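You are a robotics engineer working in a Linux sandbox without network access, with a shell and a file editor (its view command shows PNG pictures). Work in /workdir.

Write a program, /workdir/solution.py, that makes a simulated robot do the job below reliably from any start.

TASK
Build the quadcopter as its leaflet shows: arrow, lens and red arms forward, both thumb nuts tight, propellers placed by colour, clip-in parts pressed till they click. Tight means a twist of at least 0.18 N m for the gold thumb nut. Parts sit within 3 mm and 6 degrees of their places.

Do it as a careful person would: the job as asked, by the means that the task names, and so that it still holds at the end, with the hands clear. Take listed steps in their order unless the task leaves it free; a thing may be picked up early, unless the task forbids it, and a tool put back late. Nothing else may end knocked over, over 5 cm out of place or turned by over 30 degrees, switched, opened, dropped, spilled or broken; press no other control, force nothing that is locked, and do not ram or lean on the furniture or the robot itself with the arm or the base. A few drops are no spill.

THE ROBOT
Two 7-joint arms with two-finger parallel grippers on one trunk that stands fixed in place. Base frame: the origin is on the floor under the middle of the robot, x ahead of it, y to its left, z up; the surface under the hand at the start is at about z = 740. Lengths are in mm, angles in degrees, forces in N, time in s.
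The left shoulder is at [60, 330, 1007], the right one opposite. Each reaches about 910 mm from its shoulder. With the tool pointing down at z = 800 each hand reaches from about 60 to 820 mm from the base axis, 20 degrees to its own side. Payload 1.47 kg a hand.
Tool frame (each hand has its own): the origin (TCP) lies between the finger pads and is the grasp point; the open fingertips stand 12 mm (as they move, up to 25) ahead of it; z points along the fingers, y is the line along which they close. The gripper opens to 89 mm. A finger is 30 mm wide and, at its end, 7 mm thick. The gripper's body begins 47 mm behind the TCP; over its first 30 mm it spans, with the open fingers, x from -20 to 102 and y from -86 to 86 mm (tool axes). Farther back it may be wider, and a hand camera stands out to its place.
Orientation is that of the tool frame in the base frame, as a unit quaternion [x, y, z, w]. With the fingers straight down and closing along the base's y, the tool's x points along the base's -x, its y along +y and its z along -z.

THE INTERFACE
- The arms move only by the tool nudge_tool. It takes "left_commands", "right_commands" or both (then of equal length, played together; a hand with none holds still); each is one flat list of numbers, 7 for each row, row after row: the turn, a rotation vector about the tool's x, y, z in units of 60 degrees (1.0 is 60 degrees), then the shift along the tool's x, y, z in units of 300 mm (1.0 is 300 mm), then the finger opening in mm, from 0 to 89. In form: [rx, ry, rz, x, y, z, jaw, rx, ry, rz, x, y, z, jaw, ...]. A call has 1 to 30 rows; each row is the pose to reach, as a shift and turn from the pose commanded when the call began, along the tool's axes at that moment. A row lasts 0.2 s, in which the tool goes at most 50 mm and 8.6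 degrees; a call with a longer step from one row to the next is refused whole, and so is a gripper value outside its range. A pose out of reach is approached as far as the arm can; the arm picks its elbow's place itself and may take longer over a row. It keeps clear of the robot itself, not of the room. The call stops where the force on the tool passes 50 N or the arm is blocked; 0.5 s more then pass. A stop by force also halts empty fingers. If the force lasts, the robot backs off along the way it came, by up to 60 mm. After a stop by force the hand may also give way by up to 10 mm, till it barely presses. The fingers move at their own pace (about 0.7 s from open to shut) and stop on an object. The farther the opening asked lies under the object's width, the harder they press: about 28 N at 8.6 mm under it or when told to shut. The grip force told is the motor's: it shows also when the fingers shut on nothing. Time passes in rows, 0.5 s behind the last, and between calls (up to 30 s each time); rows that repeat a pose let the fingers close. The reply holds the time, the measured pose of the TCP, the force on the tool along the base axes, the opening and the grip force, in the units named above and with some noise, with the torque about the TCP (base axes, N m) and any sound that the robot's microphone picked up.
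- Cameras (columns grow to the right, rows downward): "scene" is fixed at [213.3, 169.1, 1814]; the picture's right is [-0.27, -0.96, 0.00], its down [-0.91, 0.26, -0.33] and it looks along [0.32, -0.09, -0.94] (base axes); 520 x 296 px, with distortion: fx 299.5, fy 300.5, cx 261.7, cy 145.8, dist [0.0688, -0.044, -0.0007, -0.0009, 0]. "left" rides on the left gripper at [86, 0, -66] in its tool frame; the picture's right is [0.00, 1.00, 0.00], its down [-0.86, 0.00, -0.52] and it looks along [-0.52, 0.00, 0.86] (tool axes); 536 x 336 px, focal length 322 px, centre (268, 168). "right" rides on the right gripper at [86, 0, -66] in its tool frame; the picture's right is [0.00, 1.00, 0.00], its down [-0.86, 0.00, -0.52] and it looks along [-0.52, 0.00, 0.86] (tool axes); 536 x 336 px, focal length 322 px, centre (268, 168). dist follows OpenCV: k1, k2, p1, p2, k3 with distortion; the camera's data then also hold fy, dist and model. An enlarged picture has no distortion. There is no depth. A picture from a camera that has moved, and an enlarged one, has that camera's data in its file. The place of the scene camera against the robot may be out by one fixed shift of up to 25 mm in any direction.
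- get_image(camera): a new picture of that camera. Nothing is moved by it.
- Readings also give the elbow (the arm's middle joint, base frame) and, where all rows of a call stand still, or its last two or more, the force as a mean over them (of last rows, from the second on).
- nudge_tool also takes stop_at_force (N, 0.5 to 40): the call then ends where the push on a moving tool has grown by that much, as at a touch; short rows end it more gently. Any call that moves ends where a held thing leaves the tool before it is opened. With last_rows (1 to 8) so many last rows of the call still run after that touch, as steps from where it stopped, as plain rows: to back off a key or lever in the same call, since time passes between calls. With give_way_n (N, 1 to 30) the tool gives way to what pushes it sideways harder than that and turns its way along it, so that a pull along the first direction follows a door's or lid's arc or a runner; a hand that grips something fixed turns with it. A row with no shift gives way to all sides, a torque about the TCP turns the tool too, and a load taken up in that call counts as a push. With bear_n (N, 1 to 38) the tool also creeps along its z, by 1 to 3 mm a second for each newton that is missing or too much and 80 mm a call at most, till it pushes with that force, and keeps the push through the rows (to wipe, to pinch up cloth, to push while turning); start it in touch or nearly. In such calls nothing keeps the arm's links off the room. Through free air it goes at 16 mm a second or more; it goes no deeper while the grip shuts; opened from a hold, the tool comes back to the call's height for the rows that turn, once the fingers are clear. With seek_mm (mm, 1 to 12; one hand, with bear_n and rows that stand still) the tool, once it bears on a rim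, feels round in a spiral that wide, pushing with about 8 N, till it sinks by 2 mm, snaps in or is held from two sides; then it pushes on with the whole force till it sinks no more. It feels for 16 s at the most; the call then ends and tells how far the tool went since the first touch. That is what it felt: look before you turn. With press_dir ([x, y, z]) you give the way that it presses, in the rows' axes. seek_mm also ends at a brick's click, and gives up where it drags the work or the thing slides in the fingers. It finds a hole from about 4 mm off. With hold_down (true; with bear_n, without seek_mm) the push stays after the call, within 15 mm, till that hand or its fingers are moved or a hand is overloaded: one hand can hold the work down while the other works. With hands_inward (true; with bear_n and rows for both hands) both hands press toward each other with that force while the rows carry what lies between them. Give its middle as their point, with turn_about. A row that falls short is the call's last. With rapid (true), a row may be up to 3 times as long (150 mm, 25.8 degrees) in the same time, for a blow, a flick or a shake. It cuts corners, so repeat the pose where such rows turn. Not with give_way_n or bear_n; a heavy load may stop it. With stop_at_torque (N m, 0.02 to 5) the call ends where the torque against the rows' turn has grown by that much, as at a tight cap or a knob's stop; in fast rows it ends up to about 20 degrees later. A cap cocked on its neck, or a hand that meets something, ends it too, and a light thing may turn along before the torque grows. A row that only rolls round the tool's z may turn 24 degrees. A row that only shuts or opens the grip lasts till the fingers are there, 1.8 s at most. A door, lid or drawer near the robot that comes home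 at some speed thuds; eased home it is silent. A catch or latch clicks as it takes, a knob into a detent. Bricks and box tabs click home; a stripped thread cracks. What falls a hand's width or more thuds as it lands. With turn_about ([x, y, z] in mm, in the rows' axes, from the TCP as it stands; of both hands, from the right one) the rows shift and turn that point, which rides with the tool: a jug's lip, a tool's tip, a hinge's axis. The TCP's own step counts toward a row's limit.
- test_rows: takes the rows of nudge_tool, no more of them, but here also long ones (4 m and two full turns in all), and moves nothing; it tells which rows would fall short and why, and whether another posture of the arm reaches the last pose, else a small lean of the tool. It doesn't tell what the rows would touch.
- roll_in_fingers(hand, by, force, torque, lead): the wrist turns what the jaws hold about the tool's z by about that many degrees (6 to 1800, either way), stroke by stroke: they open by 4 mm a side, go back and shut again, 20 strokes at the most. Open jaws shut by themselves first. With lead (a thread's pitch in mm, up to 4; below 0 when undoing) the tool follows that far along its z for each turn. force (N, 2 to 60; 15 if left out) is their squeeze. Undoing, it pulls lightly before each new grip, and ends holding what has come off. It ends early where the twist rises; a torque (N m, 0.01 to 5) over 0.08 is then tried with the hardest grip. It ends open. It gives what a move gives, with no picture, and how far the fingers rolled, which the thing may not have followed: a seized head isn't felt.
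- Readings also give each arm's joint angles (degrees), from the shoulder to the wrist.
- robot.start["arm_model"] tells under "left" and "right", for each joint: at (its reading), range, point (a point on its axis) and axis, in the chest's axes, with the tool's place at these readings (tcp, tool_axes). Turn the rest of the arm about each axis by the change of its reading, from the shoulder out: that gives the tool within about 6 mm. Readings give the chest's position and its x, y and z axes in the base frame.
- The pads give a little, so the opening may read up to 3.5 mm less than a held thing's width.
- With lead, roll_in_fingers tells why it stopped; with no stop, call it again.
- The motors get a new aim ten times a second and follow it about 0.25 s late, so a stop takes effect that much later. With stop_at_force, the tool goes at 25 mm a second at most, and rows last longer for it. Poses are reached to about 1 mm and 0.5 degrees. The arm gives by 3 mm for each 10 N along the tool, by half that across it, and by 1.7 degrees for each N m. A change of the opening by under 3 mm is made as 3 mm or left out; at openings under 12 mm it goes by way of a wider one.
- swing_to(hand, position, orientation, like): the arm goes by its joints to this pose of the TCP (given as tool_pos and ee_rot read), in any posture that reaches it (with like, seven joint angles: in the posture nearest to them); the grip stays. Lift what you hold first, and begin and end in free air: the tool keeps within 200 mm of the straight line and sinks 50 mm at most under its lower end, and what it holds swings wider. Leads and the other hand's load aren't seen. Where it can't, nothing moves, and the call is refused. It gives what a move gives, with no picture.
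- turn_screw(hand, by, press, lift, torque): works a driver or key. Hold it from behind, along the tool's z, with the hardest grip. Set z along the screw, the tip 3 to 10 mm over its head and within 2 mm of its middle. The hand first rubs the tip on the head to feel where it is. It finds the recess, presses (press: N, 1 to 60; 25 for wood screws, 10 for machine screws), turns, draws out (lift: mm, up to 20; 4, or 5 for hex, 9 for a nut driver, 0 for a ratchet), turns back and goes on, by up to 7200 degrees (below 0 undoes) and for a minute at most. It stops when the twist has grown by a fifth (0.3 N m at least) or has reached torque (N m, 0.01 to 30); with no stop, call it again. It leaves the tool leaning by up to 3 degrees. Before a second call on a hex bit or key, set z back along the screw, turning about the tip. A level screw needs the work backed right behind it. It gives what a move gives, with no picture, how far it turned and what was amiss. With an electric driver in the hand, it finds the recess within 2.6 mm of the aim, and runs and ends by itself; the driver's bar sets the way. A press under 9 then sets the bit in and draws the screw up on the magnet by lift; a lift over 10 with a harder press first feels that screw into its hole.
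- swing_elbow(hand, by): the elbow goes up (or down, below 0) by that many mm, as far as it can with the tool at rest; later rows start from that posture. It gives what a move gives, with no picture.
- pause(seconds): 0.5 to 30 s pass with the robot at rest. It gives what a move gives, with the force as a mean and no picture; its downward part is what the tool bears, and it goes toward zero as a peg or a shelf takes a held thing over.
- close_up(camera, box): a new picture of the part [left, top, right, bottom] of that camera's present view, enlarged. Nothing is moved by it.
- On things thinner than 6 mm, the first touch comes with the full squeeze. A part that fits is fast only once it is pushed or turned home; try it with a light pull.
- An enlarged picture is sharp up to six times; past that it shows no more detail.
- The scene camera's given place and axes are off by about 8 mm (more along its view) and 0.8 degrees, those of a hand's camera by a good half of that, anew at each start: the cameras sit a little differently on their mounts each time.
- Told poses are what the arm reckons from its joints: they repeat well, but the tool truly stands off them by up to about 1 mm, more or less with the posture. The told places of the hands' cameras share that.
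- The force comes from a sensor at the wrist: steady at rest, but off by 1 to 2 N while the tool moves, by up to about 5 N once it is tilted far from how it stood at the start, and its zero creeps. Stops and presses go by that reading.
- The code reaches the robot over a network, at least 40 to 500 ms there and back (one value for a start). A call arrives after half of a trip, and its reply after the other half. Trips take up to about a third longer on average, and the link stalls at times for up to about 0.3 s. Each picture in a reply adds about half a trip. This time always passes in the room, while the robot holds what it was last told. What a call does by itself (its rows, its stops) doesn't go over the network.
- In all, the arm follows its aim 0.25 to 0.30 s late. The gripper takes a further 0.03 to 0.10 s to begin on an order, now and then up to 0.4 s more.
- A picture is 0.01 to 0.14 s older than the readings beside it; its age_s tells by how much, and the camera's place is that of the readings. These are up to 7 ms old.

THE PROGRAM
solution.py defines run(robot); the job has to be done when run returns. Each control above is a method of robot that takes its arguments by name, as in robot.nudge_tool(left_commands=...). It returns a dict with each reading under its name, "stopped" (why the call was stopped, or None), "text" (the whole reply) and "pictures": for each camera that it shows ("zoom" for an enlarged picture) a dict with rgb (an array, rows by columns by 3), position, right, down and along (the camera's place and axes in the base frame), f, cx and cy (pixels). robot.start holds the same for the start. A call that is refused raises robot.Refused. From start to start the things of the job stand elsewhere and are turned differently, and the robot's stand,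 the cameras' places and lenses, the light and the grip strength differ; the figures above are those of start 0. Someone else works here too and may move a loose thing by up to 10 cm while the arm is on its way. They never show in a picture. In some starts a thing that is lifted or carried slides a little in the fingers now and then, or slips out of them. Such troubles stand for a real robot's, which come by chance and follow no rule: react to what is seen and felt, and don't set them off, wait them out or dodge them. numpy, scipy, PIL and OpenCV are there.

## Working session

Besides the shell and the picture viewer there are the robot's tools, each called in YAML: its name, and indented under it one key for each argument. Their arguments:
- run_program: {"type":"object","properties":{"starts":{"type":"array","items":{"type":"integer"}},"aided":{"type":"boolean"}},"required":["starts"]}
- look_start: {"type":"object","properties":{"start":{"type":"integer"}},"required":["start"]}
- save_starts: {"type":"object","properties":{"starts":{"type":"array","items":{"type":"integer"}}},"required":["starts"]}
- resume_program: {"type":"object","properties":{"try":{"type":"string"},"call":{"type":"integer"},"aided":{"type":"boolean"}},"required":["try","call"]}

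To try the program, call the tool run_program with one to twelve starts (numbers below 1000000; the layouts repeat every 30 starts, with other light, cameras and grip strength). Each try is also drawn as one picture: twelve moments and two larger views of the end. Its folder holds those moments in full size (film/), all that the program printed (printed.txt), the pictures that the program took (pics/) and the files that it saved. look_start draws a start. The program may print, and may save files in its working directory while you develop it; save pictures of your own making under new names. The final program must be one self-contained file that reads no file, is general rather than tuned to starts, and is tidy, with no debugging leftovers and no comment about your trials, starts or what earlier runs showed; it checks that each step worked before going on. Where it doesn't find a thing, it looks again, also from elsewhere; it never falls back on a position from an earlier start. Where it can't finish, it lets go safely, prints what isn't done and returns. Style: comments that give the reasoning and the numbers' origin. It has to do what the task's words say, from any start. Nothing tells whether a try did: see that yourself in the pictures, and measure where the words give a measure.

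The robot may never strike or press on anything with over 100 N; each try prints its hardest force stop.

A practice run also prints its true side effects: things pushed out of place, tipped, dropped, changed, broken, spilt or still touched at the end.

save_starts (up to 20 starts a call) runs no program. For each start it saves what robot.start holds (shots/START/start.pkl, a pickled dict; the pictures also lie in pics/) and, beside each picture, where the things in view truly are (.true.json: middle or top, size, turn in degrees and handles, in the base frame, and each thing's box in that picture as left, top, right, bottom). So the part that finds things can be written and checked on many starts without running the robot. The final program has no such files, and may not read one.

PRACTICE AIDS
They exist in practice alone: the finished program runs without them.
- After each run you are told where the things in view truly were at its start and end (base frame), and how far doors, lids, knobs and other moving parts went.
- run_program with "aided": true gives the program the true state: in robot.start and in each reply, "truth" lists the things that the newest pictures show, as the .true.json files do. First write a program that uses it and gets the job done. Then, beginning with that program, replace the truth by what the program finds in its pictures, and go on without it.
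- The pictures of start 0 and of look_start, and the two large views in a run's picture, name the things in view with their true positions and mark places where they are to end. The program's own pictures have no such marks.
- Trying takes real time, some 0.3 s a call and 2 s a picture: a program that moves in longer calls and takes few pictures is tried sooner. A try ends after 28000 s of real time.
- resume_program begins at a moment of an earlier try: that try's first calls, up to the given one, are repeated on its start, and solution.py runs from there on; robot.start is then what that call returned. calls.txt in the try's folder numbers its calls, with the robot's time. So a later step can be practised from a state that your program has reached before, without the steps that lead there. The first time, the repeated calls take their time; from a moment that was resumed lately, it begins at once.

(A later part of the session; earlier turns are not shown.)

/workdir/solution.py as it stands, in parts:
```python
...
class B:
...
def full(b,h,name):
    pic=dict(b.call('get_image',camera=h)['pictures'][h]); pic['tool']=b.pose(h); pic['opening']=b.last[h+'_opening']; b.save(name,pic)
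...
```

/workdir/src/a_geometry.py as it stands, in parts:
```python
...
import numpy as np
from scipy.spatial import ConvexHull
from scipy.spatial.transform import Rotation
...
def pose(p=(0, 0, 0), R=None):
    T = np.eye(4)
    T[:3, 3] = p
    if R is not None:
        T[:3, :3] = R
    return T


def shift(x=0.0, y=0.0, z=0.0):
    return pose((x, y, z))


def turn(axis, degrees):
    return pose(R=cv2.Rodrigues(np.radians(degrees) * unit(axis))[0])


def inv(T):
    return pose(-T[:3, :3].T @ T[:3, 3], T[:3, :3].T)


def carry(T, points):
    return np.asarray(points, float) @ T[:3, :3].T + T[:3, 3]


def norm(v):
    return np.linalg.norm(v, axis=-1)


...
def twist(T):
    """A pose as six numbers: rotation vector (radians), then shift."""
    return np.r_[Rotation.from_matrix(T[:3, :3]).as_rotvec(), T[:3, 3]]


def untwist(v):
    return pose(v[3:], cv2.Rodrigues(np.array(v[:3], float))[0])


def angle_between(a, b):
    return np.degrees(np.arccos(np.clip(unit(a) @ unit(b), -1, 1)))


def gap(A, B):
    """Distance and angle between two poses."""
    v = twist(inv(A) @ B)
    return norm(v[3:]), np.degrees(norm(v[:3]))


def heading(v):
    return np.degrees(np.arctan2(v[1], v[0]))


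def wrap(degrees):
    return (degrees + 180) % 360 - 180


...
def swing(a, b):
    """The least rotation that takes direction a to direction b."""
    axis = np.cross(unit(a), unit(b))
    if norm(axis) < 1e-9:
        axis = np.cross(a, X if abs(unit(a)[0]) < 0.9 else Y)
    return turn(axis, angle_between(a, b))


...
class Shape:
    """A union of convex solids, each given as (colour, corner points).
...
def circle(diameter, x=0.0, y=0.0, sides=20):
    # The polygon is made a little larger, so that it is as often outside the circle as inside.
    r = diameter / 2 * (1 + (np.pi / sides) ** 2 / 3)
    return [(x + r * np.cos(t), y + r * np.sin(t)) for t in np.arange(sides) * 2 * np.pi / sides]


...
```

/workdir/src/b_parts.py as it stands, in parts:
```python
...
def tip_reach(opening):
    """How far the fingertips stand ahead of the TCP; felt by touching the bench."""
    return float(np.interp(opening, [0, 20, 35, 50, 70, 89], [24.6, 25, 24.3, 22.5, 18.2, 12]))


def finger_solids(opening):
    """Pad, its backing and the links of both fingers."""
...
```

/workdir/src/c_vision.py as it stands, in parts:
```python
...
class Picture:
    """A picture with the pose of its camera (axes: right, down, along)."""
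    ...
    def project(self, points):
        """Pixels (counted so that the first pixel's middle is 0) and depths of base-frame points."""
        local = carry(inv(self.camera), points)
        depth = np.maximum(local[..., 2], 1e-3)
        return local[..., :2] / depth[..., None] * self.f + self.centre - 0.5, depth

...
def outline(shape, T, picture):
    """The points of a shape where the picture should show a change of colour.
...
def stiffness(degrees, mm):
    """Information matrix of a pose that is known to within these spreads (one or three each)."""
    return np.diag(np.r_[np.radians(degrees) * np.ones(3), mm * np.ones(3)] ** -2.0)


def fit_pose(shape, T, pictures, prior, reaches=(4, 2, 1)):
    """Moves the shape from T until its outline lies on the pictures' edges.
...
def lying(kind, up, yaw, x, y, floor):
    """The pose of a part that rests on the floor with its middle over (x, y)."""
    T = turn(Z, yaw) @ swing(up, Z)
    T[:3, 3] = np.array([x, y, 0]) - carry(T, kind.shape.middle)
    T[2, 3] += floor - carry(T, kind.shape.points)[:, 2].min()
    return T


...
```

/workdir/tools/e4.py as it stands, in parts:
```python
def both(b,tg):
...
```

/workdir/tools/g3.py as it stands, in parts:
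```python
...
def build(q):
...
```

```bash
cd /workdir; cat tools/dev.py tools/explib.py tools/e5.py tools/t1.py tools/truth.py tools/mont.py; cat shots/0/pics/*scene*.true.json | head -c 5000
```

```text
import pickle,glob,sys,os
import numpy as np,cv2
np.set_printoptions(precision=2,suppress=True,linewidth=170)
def load_src(upto='z'):
    ns={}
    for f in sorted(glob.glob('/workdir/src/*.py')):
        if os.path.basename(f)[0]<=upto: exec(compile(open(f).read(),f,'exec'),ns)
    return ns
def pk(f): return pickle.load(open(f,'rb'))
def draw(S,pic,items,sc=2,reach=None):
    im=cv2.resize(np.clip(pic.rgb*140,0,255).astype(np.uint8)[:,:,::-1],None,fx=sc,fy=sc,interpolation=cv2.INTER_CUBIC)
    for shape,T in items:
        P=S['outline'](shape,T,pic)[0]
        px=pic.project(S['carry'](T,P))[0]
        col=[(255,0,255)]*len(px)
        if reach:
            P,pl,ln,cl=S['find_edges'](shape,T,pic,reach)
            miss=((S['carry'](T,P)-pic.camera[:3,3])*pl).sum(1)
            col=[(0,255,0) if c>.15 and abs(m)<.4 else (0,255,255) if c>.15 else (255,0,255) for c,m in zip(cl,miss)]
        for q,c in zip(px,col): cv2.circle(im,tuple(np.round(((q+.5)*sc-.5)*16).astype(int)),int(16*(1.2 if sc>1 else .6)),c,-1,cv2.LINE_AA,4)
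    return im
def ortho(S,pic,T,x0,x1,y0,y1,res=6,grid=10):
    xs=np.arange(x0,x1,1/res); ys=np.arange(y1,y0,-1/res)
    P=np.stack(np.meshgrid(xs,ys)+(np.zeros((len(ys),len(xs))),),-1)
    im=S['sample'](pic.rgb,pic.project(S['carry'](T,P))[0]); im=np.clip(im**.8*150,0,255).astype(np.uint8)[:,:,::-1].copy()
    o=im.copy()
    for x in range(int(np.ceil(x0/grid))*grid,int(x1),grid):
        u=int(round((x-x0)*res)); cv2.line(o,(u,0),(u,im.shape[0]),(0,255,255),1); cv2.putText(im,str(x),(u+1,10),0,.35,(0,255,255),1); cv2.putText(o,str(x),(u+1,10),0,.35,(0,255,255),1)
    for y in range(int(np.ceil(y0/grid))*grid,int(y1),grid):
        v=int(round((y1-y)*res)); cv2.line(o,(0,v),(im.shape[1],v),(0,255,255),1); cv2.putText(im,str(y),(1,v-1),0,.35,(0,255,255),1); cv2.putText(o,str(y),(1,v-1),0,.35,(0,255,255),1)
    return cv2.addWeighted(im,.7,o,.3,0)
def grid(ims,cols,out='/workdir/view/m.png'):
    H=max(i.shape[0] for i in ims); W=max(i.shape[1] for i in ims); rows=(len(ims)+cols-1)//cols
    o=np.zeros((rows*H,cols*W,3),np.uint8)
    for k,im in enumerate(ims): o[k//cols*H:k//cols*H+im.shape[0],k%cols*W:k%cols*W+im.shape[1]]=im
    cv2.imwrite(out,o)
import numpy as np, cv2, pickle, time
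from scipy.spatial.transform import Rotation as Rot
def Rz(a): return Rot.from_euler('z',a,degrees=True).as_matrix()
def Ry(a): return Rot.from_euler('y',a,degrees=True).as_matrix()
def Rx(a): return Rot.from_euler('x',a,degrees=True).as_matrix()
DOWN=np.diag([-1.,1,-1])
CAMP=np.array([86.,0,-66])
CAMR=np.array([[0,1,0],[-0.8552,0,-0.5183],[-0.5183,0,0.8552]]).T
class B:
    def __init__(s,robot):
        s.r=robot; s.last=robot.start; s.jaw={h:s.last[h+'_opening'] for h in('left','right')}
        s.n=0
    def pose(s,h):
        return np.array(s.last[h+'_tool_pos']),Rot.from_quat(s.last[h+'_ee_rot']).as_matrix()
    def call(s,name,**k):
        r=getattr(s.r,name)(**k)
        if 'left_tool_pos' in r: s.last=r
        return r
    def rows(s,h,p,R,jaw=None,step=45,astep=8):
        p0,R0=s.pose(h)
        if jaw is not None: s.jaw[h]=jaw
        d=R0.T@(np.array(p)-p0); w=Rot.from_matrix(R0.T@R).as_rotvec(degrees=True)
        n=int(max(1,np.ceil(np.linalg.norm(d)/step),np.ceil(np.linalg.norm(w)/astep)))
        return [list(w*i/n/60)+list(d*i/n/300)+[s.jaw[h]] for i in range(1,n+1)]
    def move(s,h,p,R=None,jaw=None,step=45,astep=8,**k):
        if R is None: R=s.pose(h)[1]
        rows=s.rows(h,p,R,jaw,step,astep)
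        return s.call('nudge_tool',**{h+'_commands':[float(x) for r in rows[:30] for x in r]},**k)
    def swing(s,h,p,R,**k):
        return s.call('swing_to',hand=h,position=[float(x) for x in p],orientation=[float(x) for x in Rot.from_matrix(R).as_quat()],**k)
    def campose(s,target,dist,yaw=0,pitch=0):
        # pitch 0: camera looks straight down; >0 looks forward (along yaw)
        R=Rz(yaw)@Ry(31.22-pitch)@DOWN
        along=R@CAMR[:,2]
        return np.array(target)-along*dist-R@CAMP,R
    def save(s,name,pic):
        cv2.imwrite(name+'.png',pic['rgb'][:,:,::-1]); pickle.dump(pic,open(name+'.pkl','wb'))
def proj(pic,P):
    d=np.array(P)-pic['position']; z=d@pic['along']
    return pic['cx']+pic['f']*(d@pic['right'])/z, pic['cy']+pic['f']*(d@pic['down'])/z
def shot(b,h,name,P,half):
    p,R=b.pose(h); C=R@CAMR; pos=p+R@CAMP
    pic=dict(position=pos,right=C[:,0],down=C[:,1],along=C[:,2],f=321.7,cx=268,cy=168)
    u,v=proj(pic,P); z=(np.array(P)-pos)@C[:,2]
    hh=max(28,half*321.7/z); hw=hh*536/336
    hh=min(hh,168);hw=min(hw,268)
    u=min(max(u,hw),536-hw); v=min(max(v,hh),336-hh)
    r=b.call('close_up',camera=h,box=[int(u-hw),int(v-hh),int(u+hw),int(v+hh)])
    pic=dict(r['pictures']['zoom']); pic['tool']=b.pose(h); pic['hand']=h; pic['joints']=b.last[h+'_joint angles']; pic['opening']=b.last[h+'_opening']
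    b.save(name,pic)
def look(b,h,name,P,half,dist,yaw,pitch):
    p,R=b.campose(P,dist,yaw,pitch)
    try:
        if b.pose(h)[0][2]<940:
            q,Q=b.pose(h); b.move(h,q+[0,0,950-q[2]])
        r=b.swing(h,p+[0,0,max(0,950-p[2])],R)
        if p[2]<950: r=b.move(h,p,R)
    except Exception as e:
        print(name,'refused',e); return
    b.call('pause',seconds=0.5)
    shot(b,h,name,P,half)
def things(robot):
    T={}
    for t in robot.start['truth']: T.setdefault(t['name'],[]).append(t)
    return T
def full(b,h,name):
    pic=dict(b.call('get_image',camera=h)['pictures'][h]); pic['tool']=b.pose(h); pic['opening']=b.last[h+'_opening']; b.save(name,pic)
def run(robot):
    b=B(robot); T=things(robot)
    hub=T['quadcopter hub plate'][0]['centre']
    for h,H,s in(('left','L',1),('right','R',-1)):
        k=10
        for yaw,pitch,d in((-74,20,190),(-74,20,480),(106,20,190),(106,20,480)):
            look(b,h,'%shub%d'%(H,k),hub,75,d,yaw,pitch); k+=1
        b.swing(h,[350,300*s,900],Rz(90*s)@DOWN)
    R=Rz(90)@DOWN
    for o in (89,70,50,35,20,0):
        b.move('left',[330,100,800],R,jaw=o); b.call('pause',seconds=1)
        full(b,'left','Lfin%d'%o)
        b.move('left',[330,100,772],R)
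        r=b.move('left',[330,100,745],R,step=1,stop_at_force=3)
        r2=b.call('pause',seconds=.5)
        print(o,r['stopped'],r['left_tool_pos'],r2['left_tool_pos'],r2['left_ft_force'],r2['left_opening'],r2['left_grip_force'])
        b.move('left',[330,100,800],R)
    print(r['text'][:400])
    for k,(yaw,o) in enumerate(((90,89),(90,20),(170,89),(170,20))):
        b.move('left',[450,150,900],Rz(yaw)@DOWN,jaw=o)
        if k==0:
            p,R=b.campose([450,150,950],330,90,80); b.swing('right',p,R)
        b.call('pause',seconds=1)
        pic=dict(b.call('get_image',camera='right')['pictures']['right']); pic['other']=b.pose('left'); pic['opening']=b.last['left_opening']; b.save('Rgrip%d'%k,pic)
        pic=dict(b.call('close_up',camera='right',box=[161,70,375,204])['pictures']['zoom']); pic['other']=b.pose('left'); pic['opening']=b.last['left_opening']; b.save('Rgripz%d'%k,pic)
from dev import *
S=load_src('c'); globals().update({k:v for k,v in S.items() if k[:2]!='__'})
from truth import truth
import time
NM={HUB:'hub',PLATE:'top plate',RED_ARM:'red motor',WHITE_ARM:'white motor',ORANGE:'orange',GREEN:'green',BATTERY:'battery',NUT:'gold thumb',CAMERA:'nose',MAST:'gps',CONTROLLER:'flight'}
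FING=Shape(finger_solids(89))
def grey_of(rgb):
    a=rgb.reshape(-1,3).astype(float); k=((a.max(1)-a.min(1))<.25*a.max(1))&(a.max(1)>70); return np.median(a[k],0)
for s in map(int,sys.argv[1:]):
    t0=time.time(); pics=[]
    for h in('left','right'):
        ds=[pk(f'/workdir/runs/007_start{s}/sv_{h}{k}.pkl') for k in(0,1)]; g=grey_of(ds[0]['rgb'])
        for d in ds:
            p=Picture(d,np.eye(4),g); p.blockers=[(FING,p.camera@inv(LENS))]; p.hid=cover(p,p.blockers,12); pics.append(p)
    found=[]; tr=truth(s); line=[]
    for kind in KINDS:
        c=[]
        for p in pics:
            for sp in spots_of(p,kind.key,p.hid,744):
                if not(230<sp[0]<1000 and abs(sp[1])<640): continue
                f=recognise(kind,[p],sp,max(20,kind.shape.radius*.8),744,p.hid,kind.rests[:2])
                if f: c.append(f)
        c.sort(key=lambda f:-f.merit); acc=[]
        for f in c:
            m=carry(f.T,kind.shape.middle)
            if all(norm(m-carry(a.T,kind.shape.middle))>22 for a in acc): acc.append(f)
        txt=''
        for i,f in enumerate(acc[:kind.count+1]):
            m=carry(f.T,kind.shape.middle); d=min(norm(m-t['centre']) for t in tr if NM[kind] in t['name'])
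            txt+=f" {'|' if i==kind.count else ''}{f.merit:.0f}/{f.share:.2f}"+(f'({d:.0f}!)' if d>12 and i<kind.count else '')
            if i<kind.count:
                found.append((kind.shape,f.T))
                for p in pics: p.hid|=cover(p,[found[-1]],3)
        line.append(kind.name.split()[0][:4]+txt)
    print(s,round(time.time()-t0),'; '.join(line))
    grid([draw(S,p,found,1.4) for p in (pics[1],pics[3],pics[0],pics[2])],2)
import json,glob,pickle
def truth(s):
    out={}
    things=[]
    for c in ('scene','left','right'):
        try: d=json.load(open(f'/workdir/shots/{s}/pics/000_{c}.true.json'))
        except FileNotFoundError: continue
        for t in d['things']:
            k=(t['name'],tuple(t['centre']))
            if k not in out: out[k]=t
    return list(out.values())
if __name__=='__main__':
    import sys
    for s in sys.argv[1:]:
        print('---',s)
        st=pickle.load(open(f'/workdir/shots/{s}/start.pkl','rb'))
        p=st['pictures']['scene']
        print(p['position'],p['along'],p['f'],p['rgb'].shape,st['left_tool_pos'],st['right_tool_pos'],st['chest position'])
        for t in sorted(truth(s),key=lambda t:t['name']):
            print('  %-26s'%t['name'],t['centre'],'yaw',t['yaw'],'tilt',t['tilt'],t['foot_top_z'],t['size'],{k:v for k,v in t.items() if k not in('name','centre','yaw','tilt','foot_top_z','size','box')})
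import sys,cv2,numpy as np
out,cols=sys.argv[1],int(sys.argv[2]); fs=sys.argv[3:]
sc=1.0
if fs[0].replace('.','').isdigit(): sc=float(fs[0]); fs=fs[1:]
ims=[]
for f in fs:
    im=cv2.imread(f)
    if sc!=1: im=cv2.resize(im,None,fx=sc,fy=sc,interpolation=cv2.INTER_CUBIC if sc>1 else cv2.INTER_AREA)
    cv2.putText(im,f.split('/')[-1][:-4],(3,12),0,0.4,(0,255,255),1)
    ims.append(im)
H=max(i.shape[0] for i in ims); W=max(i.shape[1] for i in ims)
rows=(len(ims)+cols-1)//cols
o=np.zeros((rows*H,cols*W,3),np.uint8)
for k,im in enumerate(ims):
    o[k//cols*H:k//cols*H+im.shape[0],k%cols*W:k%cols*W+im.shape[1]]=im
cv2.imwrite(out,o)
{"time_s": 0.0, "things": [{"name": "quadcopter hub plate", "centre": [592.0, 53.0, 764.0], "size": [119.0, 205.0, 47.0], "yaw": 106.0, "tilt": 0, "foot_top_z": [740.0, 787.0], "box": [245, 119, 277, 167]}, {"name": "red motor arm", "centre": [417.0, 415.0, 771.0], "size": [136.0, 32.0, 62.0], "yaw": 73.0, "tilt": 9, "foot_top_z": [730.0, 812.0], "box": [147, 209, 190, 220]}, {"name": "red motor arm", "centre": [570.0, 424.0, 779.0], "size": [136.0, 32.0, 62.0], "yaw": 90.0, "tilt": 0, "foot_top_z": [748.0, 809.0], "box": [137, 167, 167, 181]}, {"name": "white motor arm", "centre": [511.0, 454.0, 779.0], "size": [136.0, 32.0, 62.0], "yaw": 101.0, "tilt": 0, "foot_top_z": [748.0, 809.0], "box": [131, 184, 159, 203]}, {"name": "white motor arm", "centre": [626.0, 424.0, 779.0], "size": [136.0, 32.0, 62.0], "yaw": 90.0, "tilt": 0, "foot_top_z": [748.0, 809.0], "box": [134, 150, 175, 166]}, {"name": "top plate", "centre": [759.0, 428.0, 761.0], "size": [92.0, 136.0, 14.0], "yaw": 69.0, "tilt": 12, "foot_top_z": [738.0, 785.0], "box": [135, 113, 166, 143]}, {"name": "orange push-on propeller", "centre": [508.0, -224.0, 756.0], "size": [18.0, 152.0, 15.0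], "yaw": 172.0, "tilt": 6, "foot_top_z": [742.0, 771.0], "box": [315, 139, 357, 147]}, {"name": "green push-on propeller", "centre": [615.0, -264.0, 761.0], "size": [18.0, 152.0, 15.0], "yaw": -8.0, "tilt": 0, "foot_top_z": [754.0, 769.0], "box": [317, 111, 356, 118]}, {"name": "orange push-on propeller", "centre": [665.0, -271.0, 761.0], "size": [18.0, 152.0, 15.0], "yaw": -8.0, "tilt": 0, "foot_top_z": [754.0, 769.0], "box": [314, 100, 352, 107]}, {"name": "green push-on propeller", "centre": [566.0, -257.0, 761.0], "size": [18.0, 152.0, 15.0], "yaw": -8.0, "tilt": 0, "foot_top_z": [754.0, 769.0], "box": [319, 123, 359, 129]}, {"name": "flight controller", "centre": [408.0, -247.0, 748.0], "size": [32.0, 32.0, 16.0], "yaw": 96.0, "tilt": 0, "foot_top_z": [740.0, 756.0], "box": [345, 161, 358, 173]}, {"name": "gold thumb nut", "centre": [722.0, -263.0, 759.0], "size": [26.0, 26.0, 22.0], "yaw": 96.0, "tilt": 0, "foot_top_z": [748.0, 770.0], "box": [324, 87, 330, 94]}, {"name": "gold thumb nut", "centre": [751.0, -425.0, 751.0], "size": [26.0, 26.0, 22.0], "yaw": 124.0, "tilt": 180, "foot_top_z": [740.0, 762.0], "box": [357, 73, 365, 80]}, {"name": "clip-in battery", "centre": [830.0, -233.0, 760.0], "size": [34.0, 68.0, 26.0], "yaw": -92.0, "tilt": 13, "foot_top_z": [740.0, 781.0], "box": [304, 61, 317, 79]}, {"name": "nose camera", "centre": [748.0, -17.0, 755.0], "size": [26.0, 32.0, 30.0], "yaw": -136.0, "tilt": 0, "foot_top_z": [740.0, 770.0], "box": [260, 96, 268, 107]}, {"name": "gps mast", "centre": [581.0, -90.0, 762.0], "size": [44.0, 44.0, 85.0], "yaw": 146.0, "tilt": 90, "foot_top_z": [740.0, 784.0], "box": [292, 122, 305, 144]}]}
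```

View /workdir/start0/pics/000_scene.png

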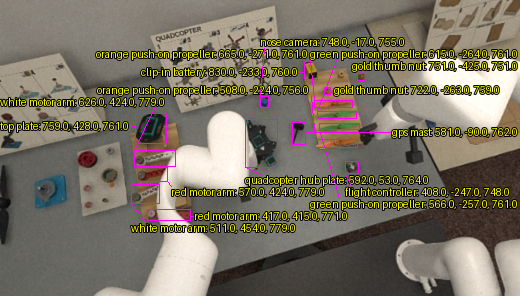

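```bash
cd /workdir; ls runs runs/007_start1; python3 tools/mont.py view/m.png 2 1.4 runs/007_start1/sv_left1.png runs/007_start1/sv_right1.png runs/007_start1/sv_left0.png runs/007_start1/sv_right0.png; cd tools; python3 truth.py 1
```

```text
runs:
002_start1
004_start0
005_start0
006_start0
007_start0
007_start1
007_start10
007_start11
007_start2
007_start3
007_start4
007_start5
007_start6
007_start7
007_start8
007_start9
008_start0

runs/007_start1:
calls.txt
film
film.png
pics
printed.txt
solution.py
sv_left0.pkl
sv_left0.png
sv_left1.pkl
sv_left1.png
sv_right0.pkl
sv_right0.png
sv_right1.pkl
sv_right1.png
--- 1
[ 224.8  573.4 1543. ] [ 0.3689 -0.5727 -0.7321] 394.6 (296, 520, 3) [462.7, 5.7, 1049.8] [464.9, -402.7, 1010.5] [0.1, -0.0, 1007.0]
  clip-in battery            [913.0, -321.0, 753.0] yaw 35.0 tilt 0 [740.0, 766.0] [34.0, 68.0, 26.0] {}
  flight controller          [407.0, -44.0, 748.0] yaw -32.0 tilt 0 [740.0, 756.0] [32.0, 32.0, 16.0] {}
  gold thumb nut             [712.0, -377.0, 759.0] yaw 90.0 tilt 0 [748.0, 770.0] [26.0, 26.0, 22.0] {}
  gold thumb nut             [712.0, -435.0, 759.0] yaw 90.0 tilt 0 [748.0, 770.0] [26.0, 26.0, 22.0] {}
  gps mast                   [857.0, -472.0, 762.0] yaw -167.0 tilt 90 [740.0, 784.0] [44.0, 44.0, 85.0] {}
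  green push-on propeller    [607.0, -375.0, 761.0] yaw 0.0 tilt 0 [754.0, 769.0] [18.0, 152.0, 15.0] {}
  green push-on propeller    [553.0, -331.0, 757.0] yaw -180.0 tilt 11 [738.0, 776.0] [18.0, 152.0, 15.0] {}
  nose camera                [331.0, -325.0, 755.0] yaw -61.0 tilt 0 [740.0, 770.0] [26.0, 32.0, 30.0] {}
  orange push-on propeller   [507.0, -375.0, 761.0] yaw 0.0 tilt 0 [754.0, 769.0] [18.0, 152.0, 15.0] {}
  orange push-on propeller   [686.0, -266.0, 747.0] yaw -95.0 tilt 0 [740.0, 755.0] [18.0, 152.0, 15.0] {}
  quadcopter hub plate       [576.0, -80.0, 764.0] yaw -178.0 tilt 0 [740.0, 787.0] [119.0, 205.0, 47.0] {}
  red motor arm              [444.0, 153.0, 779.0] yaw 106.0 tilt 0 [748.0, 809.0] [136.0, 32.0, 62.0] {}
  red motor arm              [552.0, 183.0, 779.0] yaw 106.0 tilt 0 [748.0, 809.0] [136.0, 32.0, 62.0] {}
  top plate                  [682.0, 319.0, 754.0] yaw -88.0 tilt 7 [739.0, 768.0] [92.0, 136.0, 14.0] {}
  white motor arm            [498.0, 168.0, 779.0] yaw 106.0 tilt 0 [748.0, 809.0] [136.0, 32.0, 62.0] {}
  white motor arm            [606.0, 198.0, 779.0] yaw 106.0 tilt 0 [748.0, 809.0] [136.0, 32.0, 62.0] {}
```

View /workdir/view/m.png

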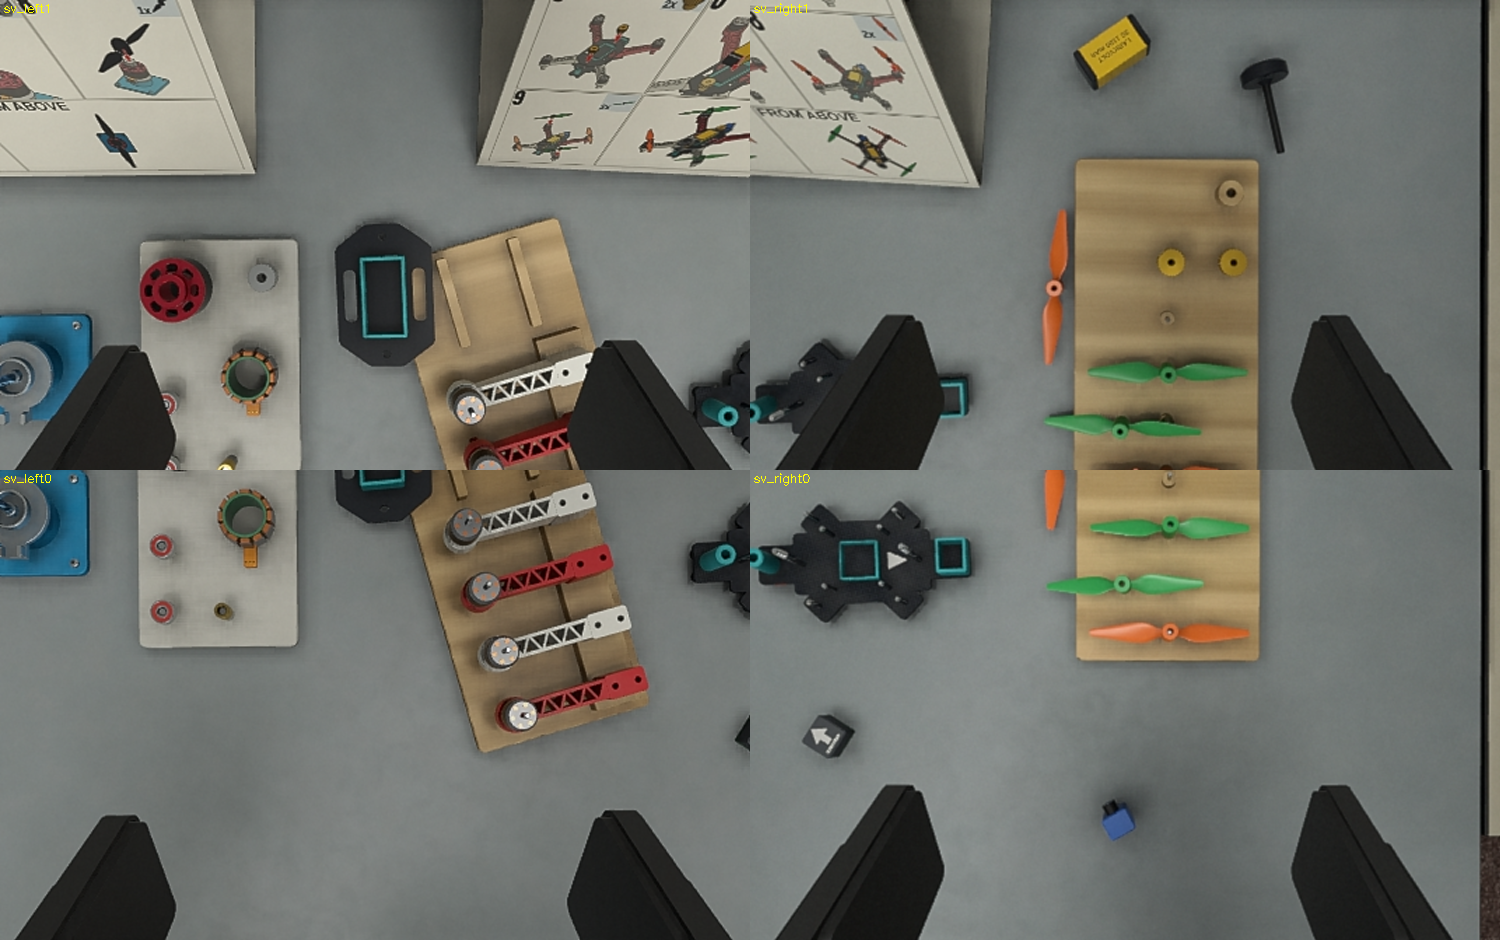

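```bash
cd /workdir; cat tools/g3.py; python3 -c "
import pickle
st=pickle.load(open('shots/1/start.pkl','rb'))
print([k for k in st])
m=st['arm_model']
for h in m:
    print(h, {k:v for k,v in m[h].items() if k!='joints'} if isinstance(m[h],dict) else '')
    for j in m[h]['joints']: print(j)
"
```

```text
from shapefit import *
c0=pk('/workdir/view/cal0.pkl'); cal={h:untwist(c0[h][:6]) for h in 'LR'}
def rot(o,a): return carry(turn(Z,a),np.c_[np.array(o),np.zeros(len(o))])[:,:2]
def build(q):
    z=q['z']; s=[('black',prism(o,z-q['t'],z)) for o in (rectangle(q['w1'],60),rectangle(q['w2'],q['l2'],corner=4),rectangle(q['w3'],q['f3']+q['b3'],0,(q['f3']-q['b3'])/2,4),rot(rectangle(q['w4'],q['l4'],corner=4),45),rot(rectangle(q['w4'],q['l4'],corner=4),-45))]
    s+=walls(q['fw'],q['fw'],q['ft'],z,z+q['fh'])+walls(q['cw'],q['cl'],q['ct'],z,z+q['ch'],q['cy'])
    s+=[('teal',prism(circle(q['sd'],0,q['sy']),z,z+q['sh'])),('hole',prism(circle(q['hd'],0,q['sy']),z+q['sh'],z+q['sh']+.02))]
    s+=[('white',prism([(-q['tw'],q['t0']),(q['tw'],q['t0']),(0,q['t1'])],z,z+q['tz']))]
    for a in (45,135,225,315):
        for r in (q['r1'],q['r2']): s.append(('steel',prism(circle(5,r*np.cos(np.radians(a)),r*np.sin(np.radians(a)),8),z,z+q['ph'])))
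    for y in (-1,1): s.append(('steel',prism(circle(6,0,y*q['uy'],8),z,47)))
    return s
par=dict(z=12,t=4,w1=82,w2=62,l2=136,w3=40,f3=107,b3=103,w4=30,l4=140,fw=38,ft=2.4,fh=5,cw=32,cl=28,ct=3,ch=12,cy=91,sd=18,sy=-90,sh=22,hd=9,tw=8.5,t0=26,t1=45,tz=.3,r1=38,r2=60,ph=16,uy=57)
cal,T=pk('/workdir/view/cal1.pkl'); cal['L']=cal['L']@shift(z=-5); cal['R']=cal['R']@shift(z=-5)
par.update({'t': 3.29, 'w1': 80, 'w2': 60, 'l2': 132, 'w3': 38, 'f3': 105, 'b3': 100, 'w4': 30, 'l4': 138, 'fw': 36.6, 'ft': 1.78, 'fh': 5.19, 'cw': 32.8, 'cl': 28.6, 'ct': 2.89, 'ch': 9.6, 'cy': 90, 'sd': 17.6, 'sy': -87.3, 'sh': 21.4, 'hd': 8.2, 'tw': 8.3, 't0': 26, 't1': 44.6, 'tz': 0.84,'r1':37,'r2':59,'uy':56})
pics=pics_of('?hub?',cal)+pics_of('?hub1?',cal,'008_start0')
free=[k for k in par if k not in('z','r1','r2','ph','uy')]
q,T,cal=shapefit(build,par,free,T,pics,cal,calib=True,reaches=(4,3,2,1,.7,.7),par_sig=6)
for h in cal: print(h,np.degrees(twist(cal[h])[:3]),cal[h][:3,3])
pickle.dump((cal,T),open('/workdir/view/cal2.pkl','wb'))
sh=Shape(build(q)); S['LOOKS']['steel']=S['LOOKS']['grey']
grid([draw(S,pics[i],[(sh,T)],1.6) for i in (8,15,17,18)],2)
['stopped', 'text', 'time', 'left_tool_pos', 'left_ee_rot', 'left_ft_force', 'left_torque', 'left_opening', 'left_grip_force', 'left_joint angles', 'left_elbow', 'right_tool_pos', 'right_ee_rot', 'right_ft_force', 'right_torque', 'right_opening', 'right_grip_force', 'right_joint angles', 'right_elbow', 'chest position', 'chest axes', 'pictures', 'arm_model']
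left {'at': [28.9, 7.58, 10.76, 94.32, -1.42, 78.28, -140.08], 'range': [[-175.0, 175.0], [-116.0, 118.0], [-175.0, 175.0], [-3.0, 181.0], [-175.0, 175.0], [-95.0, 178.0], [-175.0, 175.0]], 'point': [[60.0, 330.0, 0.0], [60.0, 330.0, 0.0], [93.9, 311.3, 290.4], [133.9, 278.0, 283.6], [404.6, 54.5, 289.6], [404.6, 54.5, 289.6], [462.9, 5.8, 192.6]], 'axis': [[0.0, 0.0, -1.0], [0.4833, 0.8755, 0.0], [-0.1155, 0.0638, -0.9913], [0.6368, 0.7706, -0.0246], [-0.7514, 0.6275, 0.204], [0.6409, 0.7676, -0.0004], [0.0008, -0.0002, 1.0]], 'slides': [False, False, False, False, False, False, False], 'tcp': [462.7, 5.8, 42.8], 'tool_axes': [[-1.0, -0.0011, 0.0008], [-0.0011, 1.0, 0.0002], [-0.0008, 0.0002, -1.0]]}Traceback (most recent call last):
  File "<string>", line 8, in <module>
    for j in m[h]['joints']: print(j)
             ~~~~^^^^^^^^^^
KeyError: 'joints'
```

```bash
cd /workdir; cat > src/d_motion.py <<'EOF'


# ---------------------------------------------------------------------------
# The arms
# ---------------------------------------------------------------------------
TABLE = 740.0
DOWN = pose(R=np.diag([1.0, -1, -1]))  # fingers down, the camera on the side of +x
TRAVEL = TABLE + 170  # TCP height at which a carried mast (85 mm) still clears a built one


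class Trouble(Exception):
    """A step went wrong in a way that a fresh look and another try may mend."""


def tool_at(p, yaw, along=-Z):
    """A tool pose: first set fingers down with the camera toward yaw, then leaned to point along."""
    return pose(p) @ swing(-Z, along) @ turn(Z, yaw) @ DOWN


def yaw_of(T):
    return heading((swing(T[:3, 2], -Z) @ T)[:3, 0])


class Hand:
    """One arm with its camera, and the latest readings of both."""

    def __init__(self, rig, name):
        self.rig, self.name = rig, name
        start = rig.robot.start
        self.side = 1 if name == "left" else -1
        self.shoulder = np.array(start["chest position"]) + np.array(start["arm_model"][name]["point"][0]) @ start["chest axes"]
        self.correction, self.grey = np.eye(4), np.full(3, 135.0)
        self.bias = np.zeros(3)
        self.note(start)
        # The readings of the TCP stand off the told place of the camera by a fixed shift.
        self.bias = np.array(start["pictures"][name]["position"]) - (self.tool @ LENS)[:3, 3]
        self.note(start)
        self.jaw = 89.0
        self.load = None  # (kind, its pose in the tool frame) while something is held

    def note(self, reply):
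        turned = Rotation.from_quat(reply[self.name + "_ee_rot"]).as_matrix()
        self.tool = pose(np.array(reply[self.name + "_tool_pos"]) + self.bias, turned)
        self.force = np.array(reply[self.name + "_ft_force"])
        self.opening = reply[self.name + "_opening"]
        self.joints = np.array(reply[self.name + "_joint angles"])

    def roll(self, T):
        """Nearly the last joint's angle: how far the camera is turned from facing away from the shoulder."""
        return wrap(yaw_of(T) - heading(carry(T, (0, 0, -250)) - self.shoulder))

    def line(self, A, B, mm=48.0, degrees=8.3):
        """Poses from A to B. The wrist rolls the way that doesn't pass its end stop."""
        lean = [twist(swing(-Z, T[:3, 2]))[:3] for T in (A, B)]
        spin = wrap(yaw_of(B) - yaw_of(A))
        bearing = wrap(heading(carry(B, (0, 0, -250)) - self.shoulder) - heading(carry(A, (0, 0, -250)) - self.shoulder))
        if abs(spin) > 25:
            spin = self.roll(B) - self.roll(A) + bearing
        count = int(max(norm(B[:3, 3] - A[:3, 3]) / mm, np.hypot(spin, np.degrees(norm(lean[1] - lean[0]))) / degrees)) + 1
        while True:
            poses = [untwist(np.r_[lean[0] + (lean[1] - lean[0]) * s, A[:3, 3] + (B[:3, 3] - A[:3, 3]) * s])
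                     @ turn(Z, yaw_of(A) + spin * s) @ DOWN for s in np.linspace(0, 1, count + 1)]
            if all(gap(a, b)[1] <= degrees for a, b in zip(poses, poses[1:])):
                return poses[1:]
            count += 1

    def rows(self, poses, jaw=None):
        steps = [twist(inv(self.tool) @ T) for T in poses]
        return [float(x) for v in steps for x in (*np.degrees(v[:3]) / 60, *v[3:] / 300, self.jaw if jaw is None else jaw)]

    def nudge(self, poses, **options):
        return self.rig.call("nudge_tool", **{self.name + "_commands": self.rows(poses)}, **options)

    def follow(self, goals, mm=48.0, **options):
        """Goes through the goals in straight lines; ends early where the robot stops a call."""
        poses = [T for A, B in zip([self.tool] + goals, goals) for T in self.line(A, B, mm)]
        while True:
            # A call's rows are counted from its first pose, so it can't hold half a turn.
            count = next((i for i, T in enumerate(poses[:30]) if gap(self.tool, T)[1] > 165), 30)
            reply, poses = self.nudge(poses[:count], **options), poses[count:]
            if reply["stopped"] or not poses:
                return reply

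    def set_jaw(self, jaw):
        self.jaw = float(np.clip(jaw, 0, 89))
        return self.nudge([self.tool])

    def picture(self, points=None, margin=10):
        """A picture, enlarged round these points if they leave room for that."""
        size = self.rig.size
        box = None
        if points is not None:
            local = carry(inv(self.tool @ LENS @ self.correction), points)
            pixels = local[:, :2] / local[:, 2:] * self.rig.focal[self.name] + size / 2
            pad = margin * self.rig.focal[self.name] / local[:, 2].min()
            low, high = np.maximum(pixels.min(0) - pad, 0), np.minimum(pixels.max(0) + pad, size)
            half = max(((high - low) / size).max(), 1 / 5) * size / 2
            middle = np.clip((low + high) / 2, half, size - half)
            if half[0] < 0.45 * size[0]:
                box = [int(v) for v in (*(middle - half), *(middle + half))]
        if box:
            data = self.rig.call("close_up", camera=self.name, box=box)["pictures"]["zoom"]
        else:
            data = self.rig.call("get_image", camera=self.name)["pictures"][self.name]
        picture = Picture(data, self.correction, self.grey)
        picture.tool = picture.told @ inv(LENS)
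        picture.blockers = [(Shape(finger_solids(self.opening)), picture.tool)]
        return picture


def viewpoint(target, distance, yaw, pitch):
    """The tool pose whose camera faces the target from that far, pitch degrees off straight down."""
    along = carry(turn(Z, yaw) @ turn(Y, pitch), -Z)
    T = turn(Z, yaw) @ turn(Y, pitch - angle_between(LENS[:3, 2], Z)) @ DOWN
    return pose(np.asarray(target) - along * distance - carry(T, LENS[:3, 3])) @ T


class Rig:
    """The robot with its two hands."""

    def __init__(self, robot):
        self.robot = robot
        pictures = robot.start["pictures"]
        self.size = np.array(pictures["left"]["rgb"].shape[1::-1])
        self.focal = {name: pictures[name]["f"] for name in ("left", "right")}
        self.hands = self.left, self.right = Hand(self, "left"), Hand(self, "right")

    def call(self, control, **arguments):
        reply = getattr(self.robot, control)(**arguments)
        if "left_tool_pos" in reply:
            for hand in self.hands:
                hand.note(reply)
        return reply


def calibrate(pictures, shape, T):
    """Finds how the camera truly sits on its mount from several pictures of one still thing.

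    Each picture gives the thing's pose before the camera; only the right correction makes them
    all agree on one pose in the room. Returns the correction and that pose.
    """
    correction = np.eye(4)
    mount = stiffness(0.6, (4, 4, 6))  # the stated errors of a hand's camera
    for reaches in ((8, 5, 3, 1.5), (2, 1), (1, 0.7)):
        views = []
        for picture in pictures:
            picture.camera = picture.told @ correction
            fit = fit_pose(shape, T, [picture], stiffness(5, 15), reaches)
            if fit.share > 0.35:
                # The arm's own reckoning is off by some 0.4 mm and 0.07 degrees from pose to pose.
                spread = np.linalg.inv(fit.information + stiffness(5, 15)) + np.linalg.inv(stiffness(0.07, 0.4))
                views.append((picture.told, inv(picture.camera) @ fit.T, np.linalg.cholesky(np.linalg.inv(spread)).T))

        def misfit(v):
            moved, place = untwist(v[:6]), T @ untwist(v[6:])
            flat = np.r_[place[:2, 2] / np.radians(0.15), (place[2, 3] - TABLE) / 1.5]
            return np.concatenate([root @ twist(inv(told @ moved @ seen) @ place) for told, seen, root in views]
                                  + [np.sqrt(mount) @ v[:6], flat])

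        result = least_squares(misfit, np.r_[twist(correction), np.zeros(6)], loss="soft_l1", f_scale=2, x_scale="jac")
        correction, T = untwist(result.x[:6]), T @ untwist(result.x[6:])
    for picture in pictures:
        picture.camera = picture.told @ correction
    return correction, T, len(views), np.sqrt(np.mean(result.fun ** 2))
EOF
sed -i 's/^from scipy.spatial import ConvexHull/from scipy.optimize import least_squares\nfrom scipy.spatial import ConvexHull/' src/a_geometry.py
cat > tools/build.py <<'EOF'
# build.py [-u LETTER] [extra files...]: concatenates src (up to letter) and extras into solution.py
import sys,glob,os
a=sys.argv[1:]; upto='z'
if a and a[0]=='-u': upto=a[1]; a=a[2:]
t=''.join(open(f).read() for f in sorted(glob.glob('/workdir/src/*.py')) if os.path.basename(f)[0]<=upto)
for f in a: t+='\n\n'+open(f).read()
compile(t,'solution.py','exec'); open('/workdir/solution.py','w').write(t); print(t.count('\n'),'lines')
EOF
cat > tools/xlib.py <<'EOF'
import pickle,re,time
np.set_printoptions(precision=2,suppress=True,linewidth=170)
LOGF=open('log.txt','w')
def log(*a): print(*a,file=LOGF,flush=True)
NM={HUB:'hub',PLATE:'top plate',RED_ARM:'red motor',WHITE_ARM:'white motor',ORANGE:'orange',GREEN:'green',BATTERY:'battery',NUT:'gold thumb',CAMERA:'nose',MAST:'gps',CONTROLLER:'flight'}
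def grey_of(rgb):
    a=rgb.reshape(-1,3).astype(float); k=((a.max(1)-a.min(1))<.25*a.max(1))&(a.max(1)>70); return np.median(a[k],0)
def extra(r):
    return ' | '.join(l for l in r['text'].split('\n') if not re.match(r'(time|left_|right_|chest|truth)',l))
CNT=[0]
def keep(pic,name,items=()):
    CNT[0]+=1
    pickle.dump(dict(rgb=np.clip(pic.rgb*135,0,255).astype(np.uint8),f=pic.f,centre=pic.centre,told=pic.told,camera=pic.camera,blockers=[(s.solids,T) for s,T in pic.blockers],items=[(k.name,T) for k,T in items]),open('%03d_%s.pkl'%(CNT[0],name),'wb'))
    im=np.clip(pic.rgb*140,0,255).astype(np.uint8)[:,:,::-1].copy()
    for k,T in items:
        for q in pic.project(carry(T,outline(k.shape,T,pic)[0]))[0]: cv2.circle(im,tuple(np.round(q*16).astype(int)),10,(255,0,255),-1,cv2.LINE_AA,4)
    cv2.imwrite('%03d_%s.jpg'%(CNT[0],name),im)
def show(T):
    return 'p%s yaw %.1f tilt %.1f'%(T[:3,3],heading(T[:3,0]),angle_between(T[:3,2],Z))
def rel(A,B):
    v=twist(inv(A)@B); return 'd%s r%s'%(v[3:],np.degrees(v[:3]))
def travel(h,T):
    up=lambda A:pose((0,0,max(0,TRAVEL-A[2,3])))@A
    goals=[g for g in (up(h.tool),up(T)) if g[2,3]==TRAVEL or abs(g[2,3]-TRAVEL)<1e-6]
    r=h.follow(goals+[T])
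    if r['stopped'] or gap(h.tool,T)[0]>2: log('TRAVEL',r['stopped'],gap(h.tool,T),h.joints,extra(r))
    return r
def park(h): travel(h,tool_at((330,h.side*430,1000),0))
def corners(kind,T): return carry(T,kind.shape.points)
def view(h,kind,T,dist,roll,pitch):
    m=carry(T,kind.shape.middle)
    travel(h,viewpoint(m,dist,heading(m-h.shoulder)+roll,pitch))
    return h.picture(corners(kind,T),12)
def calib(h,T):
    pics=[]
    for d,roll,pitch in ((330,-110,22),(200,-50,28),(230,15,15),(420,60,15),(210,120,28)):
        p=view(h,HUB,T,d,roll,pitch); pics.append(p)
        log(h.name,'roll',round(h.roll(h.tool)),h.joints)
    C,T,n,rms=calibrate(pics,HUB.shape,T); h.correction=C
    log('calib',h.name,rel(np.eye(4),C),show(T),n,rms)
    for p in pics:
        f=fit_pose(HUB.shape,T,[p],stiffness(2,3)); log('   ',rel(T,f.T),round(f.share,2)); keep(p,'cal',[(HUB,T)])
    return T
EOF
cat > tools/x1.py <<'EOF'
def run(robot):
    rig=Rig(robot); L,R=rig.hands
    tr=robot.start['truth']
    for h in rig.hands: h.grey=grey_of(robot.start['pictures'][h.name]['rgb']); log(h.name,h.grey,h.bias,h.shoulder)
    t=[t for t in tr if 'hub' in t['name']][0]
    T=lying(HUB,Z,t['yaw'],*t['centre'][:2],TABLE)
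    park(R); TL=calib(L,T); park(L); T=calib(R,T); log('L vs R',rel(TL,T))
    for goal in (tool_at((950,-300,800),0),tool_at((500,-100,800),175),tool_at((500,-100,800),-175),tool_at((500,300,800),0),tool_at((300,0,780),0,(0,1,-1))):
        ps=R.line(R.tool,goal,150,40)
        r=robot.test_rows(right_commands=R.rows(ps)); log(len(ps),{k:v for k,v in r.items()})
    # move the hub
    G=pose((0,0,24),None)
    best=min((T@shift(z=3+tip_reach(80))@turn(Z,a)@DOWN@turn(Z,0) for a in (90,-90)),key=lambda A:abs(R.roll(A)))
    travel(R,shift(z=40)@best); R.follow([best],mm=15,stop_at_force=8); r=R.set_jaw(0); log('hub grip',R.opening,R.force,extra(r))
    G=inv(R.tool)@T
    r=R.follow([shift(z=100)@R.tool]); log('lift',R.opening,R.force,extra(r))
    goal=min((shift(400,0,TABLE)@turn(Z,a)@inv(G) for a in (90,-90)),key=lambda A:abs(R.roll(A)))
    travel(R,shift(z=10)@goal); r=R.follow([shift(z=-3)@goal],mm=2,stop_at_force=4); log('down',r['stopped'],rel(goal,R.tool),R.force,extra(r))
    R.set_jaw(89); T=R.tool@G
    p=view(R,HUB,T,240,0,20); f=fit_pose(HUB.shape,T,[p],stiffness(3,4)); log('hub',show(f.T),rel(T,f.T),f.share); keep(p,'hub',[(HUB,f.T)])
    pickle.dump(dict(hub=f.T,**{h.name:(h.correction,h.grey,h.bias,h.shoulder) for h in rig.hands}),open('state.pkl','wb'))
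    print(open('log.txt').read()[-1500:])
EOF
python3 tools/build.py tools/xlib.py tools/x1.py
```

```text
854 lines
```

run_program:
  starts: [1]
  aided: true

```text
start 1: the program ran to its end; ended at 62 s after 37 calls; force stops 0; side effects: none; picture: runs/009_start1/film.png
truly, at the start (base frame, mm): quadcopter hub plate middle [576.0, -80.0, 764.0], turned -178.0 degrees; red motor arm middle [444.0, 153.0, 779.0], turned 106.0 degrees; red motor arm middle [552.0, 183.0, 779.0], turned 106.0 degrees; white motor arm middle [498.0, 168.0, 779.0], turned 106.0 degrees; white motor arm middle [606.0, 198.0, 779.0], turned 106.0 degrees; top plate middle [682.0, 319.0, 754.0], turned -88.0 degrees; orange push-on propeller middle [507.0, -375.0, 761.0], turned 0.0 degrees; green push-on propeller middle [607.0, -375.0, 761.0], turned 0.0 degrees; orange push-on propeller middle [686.0, -266.0, 747.0], turned -95.0 degrees; green push-on propeller middle [553.0, -331.0, 757.0], turned -180.0 degrees; flight controller middle [407.0, -44.0, 748.0], turned -32.0 degrees; gold thumb nut middle [712.0, -377.0, 759.0], turned 90.0 degrees; gold thumb nut middle [712.0, -435.0, 759.0], turned 90.0 degrees; clip-in battery middle [913.0, -321.0, 753.0], turned 35.0 degrees; nose camera middle [331.0, -325.0, 755.0], turned -61.0 degrees; gps mast middle [857.0, -472.0, 762.0], turned -167.0 degrees
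truly, at the end (base frame, mm): quadcopter hub plate middle [397.0, -1.0, 769.0], turned 90.0 degrees; red motor arm middle [444.0, 153.0, 779.0], turned 106.0 degrees; white motor arm middle [606.0, 198.0, 779.0], turned 106.0 degrees; top plate middle [682.0, 319.0, 754.0], turned -88.0 degrees; green push-on propeller middle [607.0, -375.0, 761.0], turned 0.0 degrees; orange push-on propeller middle [686.0, -266.0, 747.0], turned -95.0 degrees; green push-on propeller middle [553.0, -331.0, 757.0], turned -180.0 degrees; flight controller middle [407.0, -46.0, 748.0], turned -33.0 degrees; gold thumb nut middle [712.0, -377.0, 759.0], turned 90.0 degrees; gold thumb nut middle [712.0, -435.0, 759.0], turned 90.0 degrees; clip-in battery middle [913.0, -321.0, 753.0], turned 35.0 degrees; nose camera middle [331.0, -325.0, 755.0], turned -61.0 degrees; gps mast middle [857.0, -472.0, 762.0], turned -167.0 degrees; arm board middle [574.0, 189.0, 749.0], turned -74.0 degrees; copper-wound stator middle [604.0, 443.0, 759.0], turned -90.0 degrees; motor parts board middle [617.0, 475.0, 752.0], turned -90.0 degrees
centre': [712.0, -435.0, 759.0], 'size': [26.0, 26.0, 22.0], 'yaw': 90.0, 'tilt': 0, 'foot_top_z': [748.0, 770.0]}, {'name': 'clip-in battery', 'centre': [913.0, -321.0, 753.0], 'size': [34.0, 68.0, 26.0], 'yaw': 35.0, 'tilt': 0, 'foot_top_z': [740.0, 766.0]}, {'name': 'nose camera', 'centre': [331.0, -325.0, 755.0], 'size': [26.0, 32.0, 30.0], 'yaw': -61.0, 'tilt': 0, 'foot_top_z': [740.0, 770.0]}, {'name': 'gps mast', 'centre': [857.0, -472.0, 762.0], 'size': [44.0, 44.0, 85.0], 'yaw': -167.0, 'tilt': 90, 'foot_top_z': [740.0, 784.0]}], 'pictures': {}}
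hub grip 79.9 [-0.2  0.1  0.2] right joints allow a turn about the tool's z of: [270.0, -140.0]
lift 79.9 [ 0.4 -0.1 -1.5] right joints allow a turn about the tool's z of: [230.0, -140.0]
TRAVEL None (np.float64(4.449317094928852), np.float64(0.36419157566409976)) [-10.2  35.4  56.1 124.  -44.3  44.1  75.3] right joints allow a turn about the tool's z of: [170.0, -260.0]
down stopped in row 3 (right hand): the force on the tool changed by as much as was asked; the commanded pose now lies on the row's line, as far along as the tool got d[ -0.01  -1.68 -13.73] r[-0.02 -0.11 -0.  ] [ 0.  -0.3 -0.3] right joints allow a turn about the tool's z of: [170.0, -260.0] | stopped in row 3 (right hand): the force on the tool changed by as much as was asked; the commanded pose now lies on the row's line, as far along as the tool got
hub p[399.33  -4.15 744.53] yaw 90.6 tilt 6.3 d[-6.17  0.88 -9.3 ] r[-0.49  6.25  0.5 ] 0.5813859727981169
```

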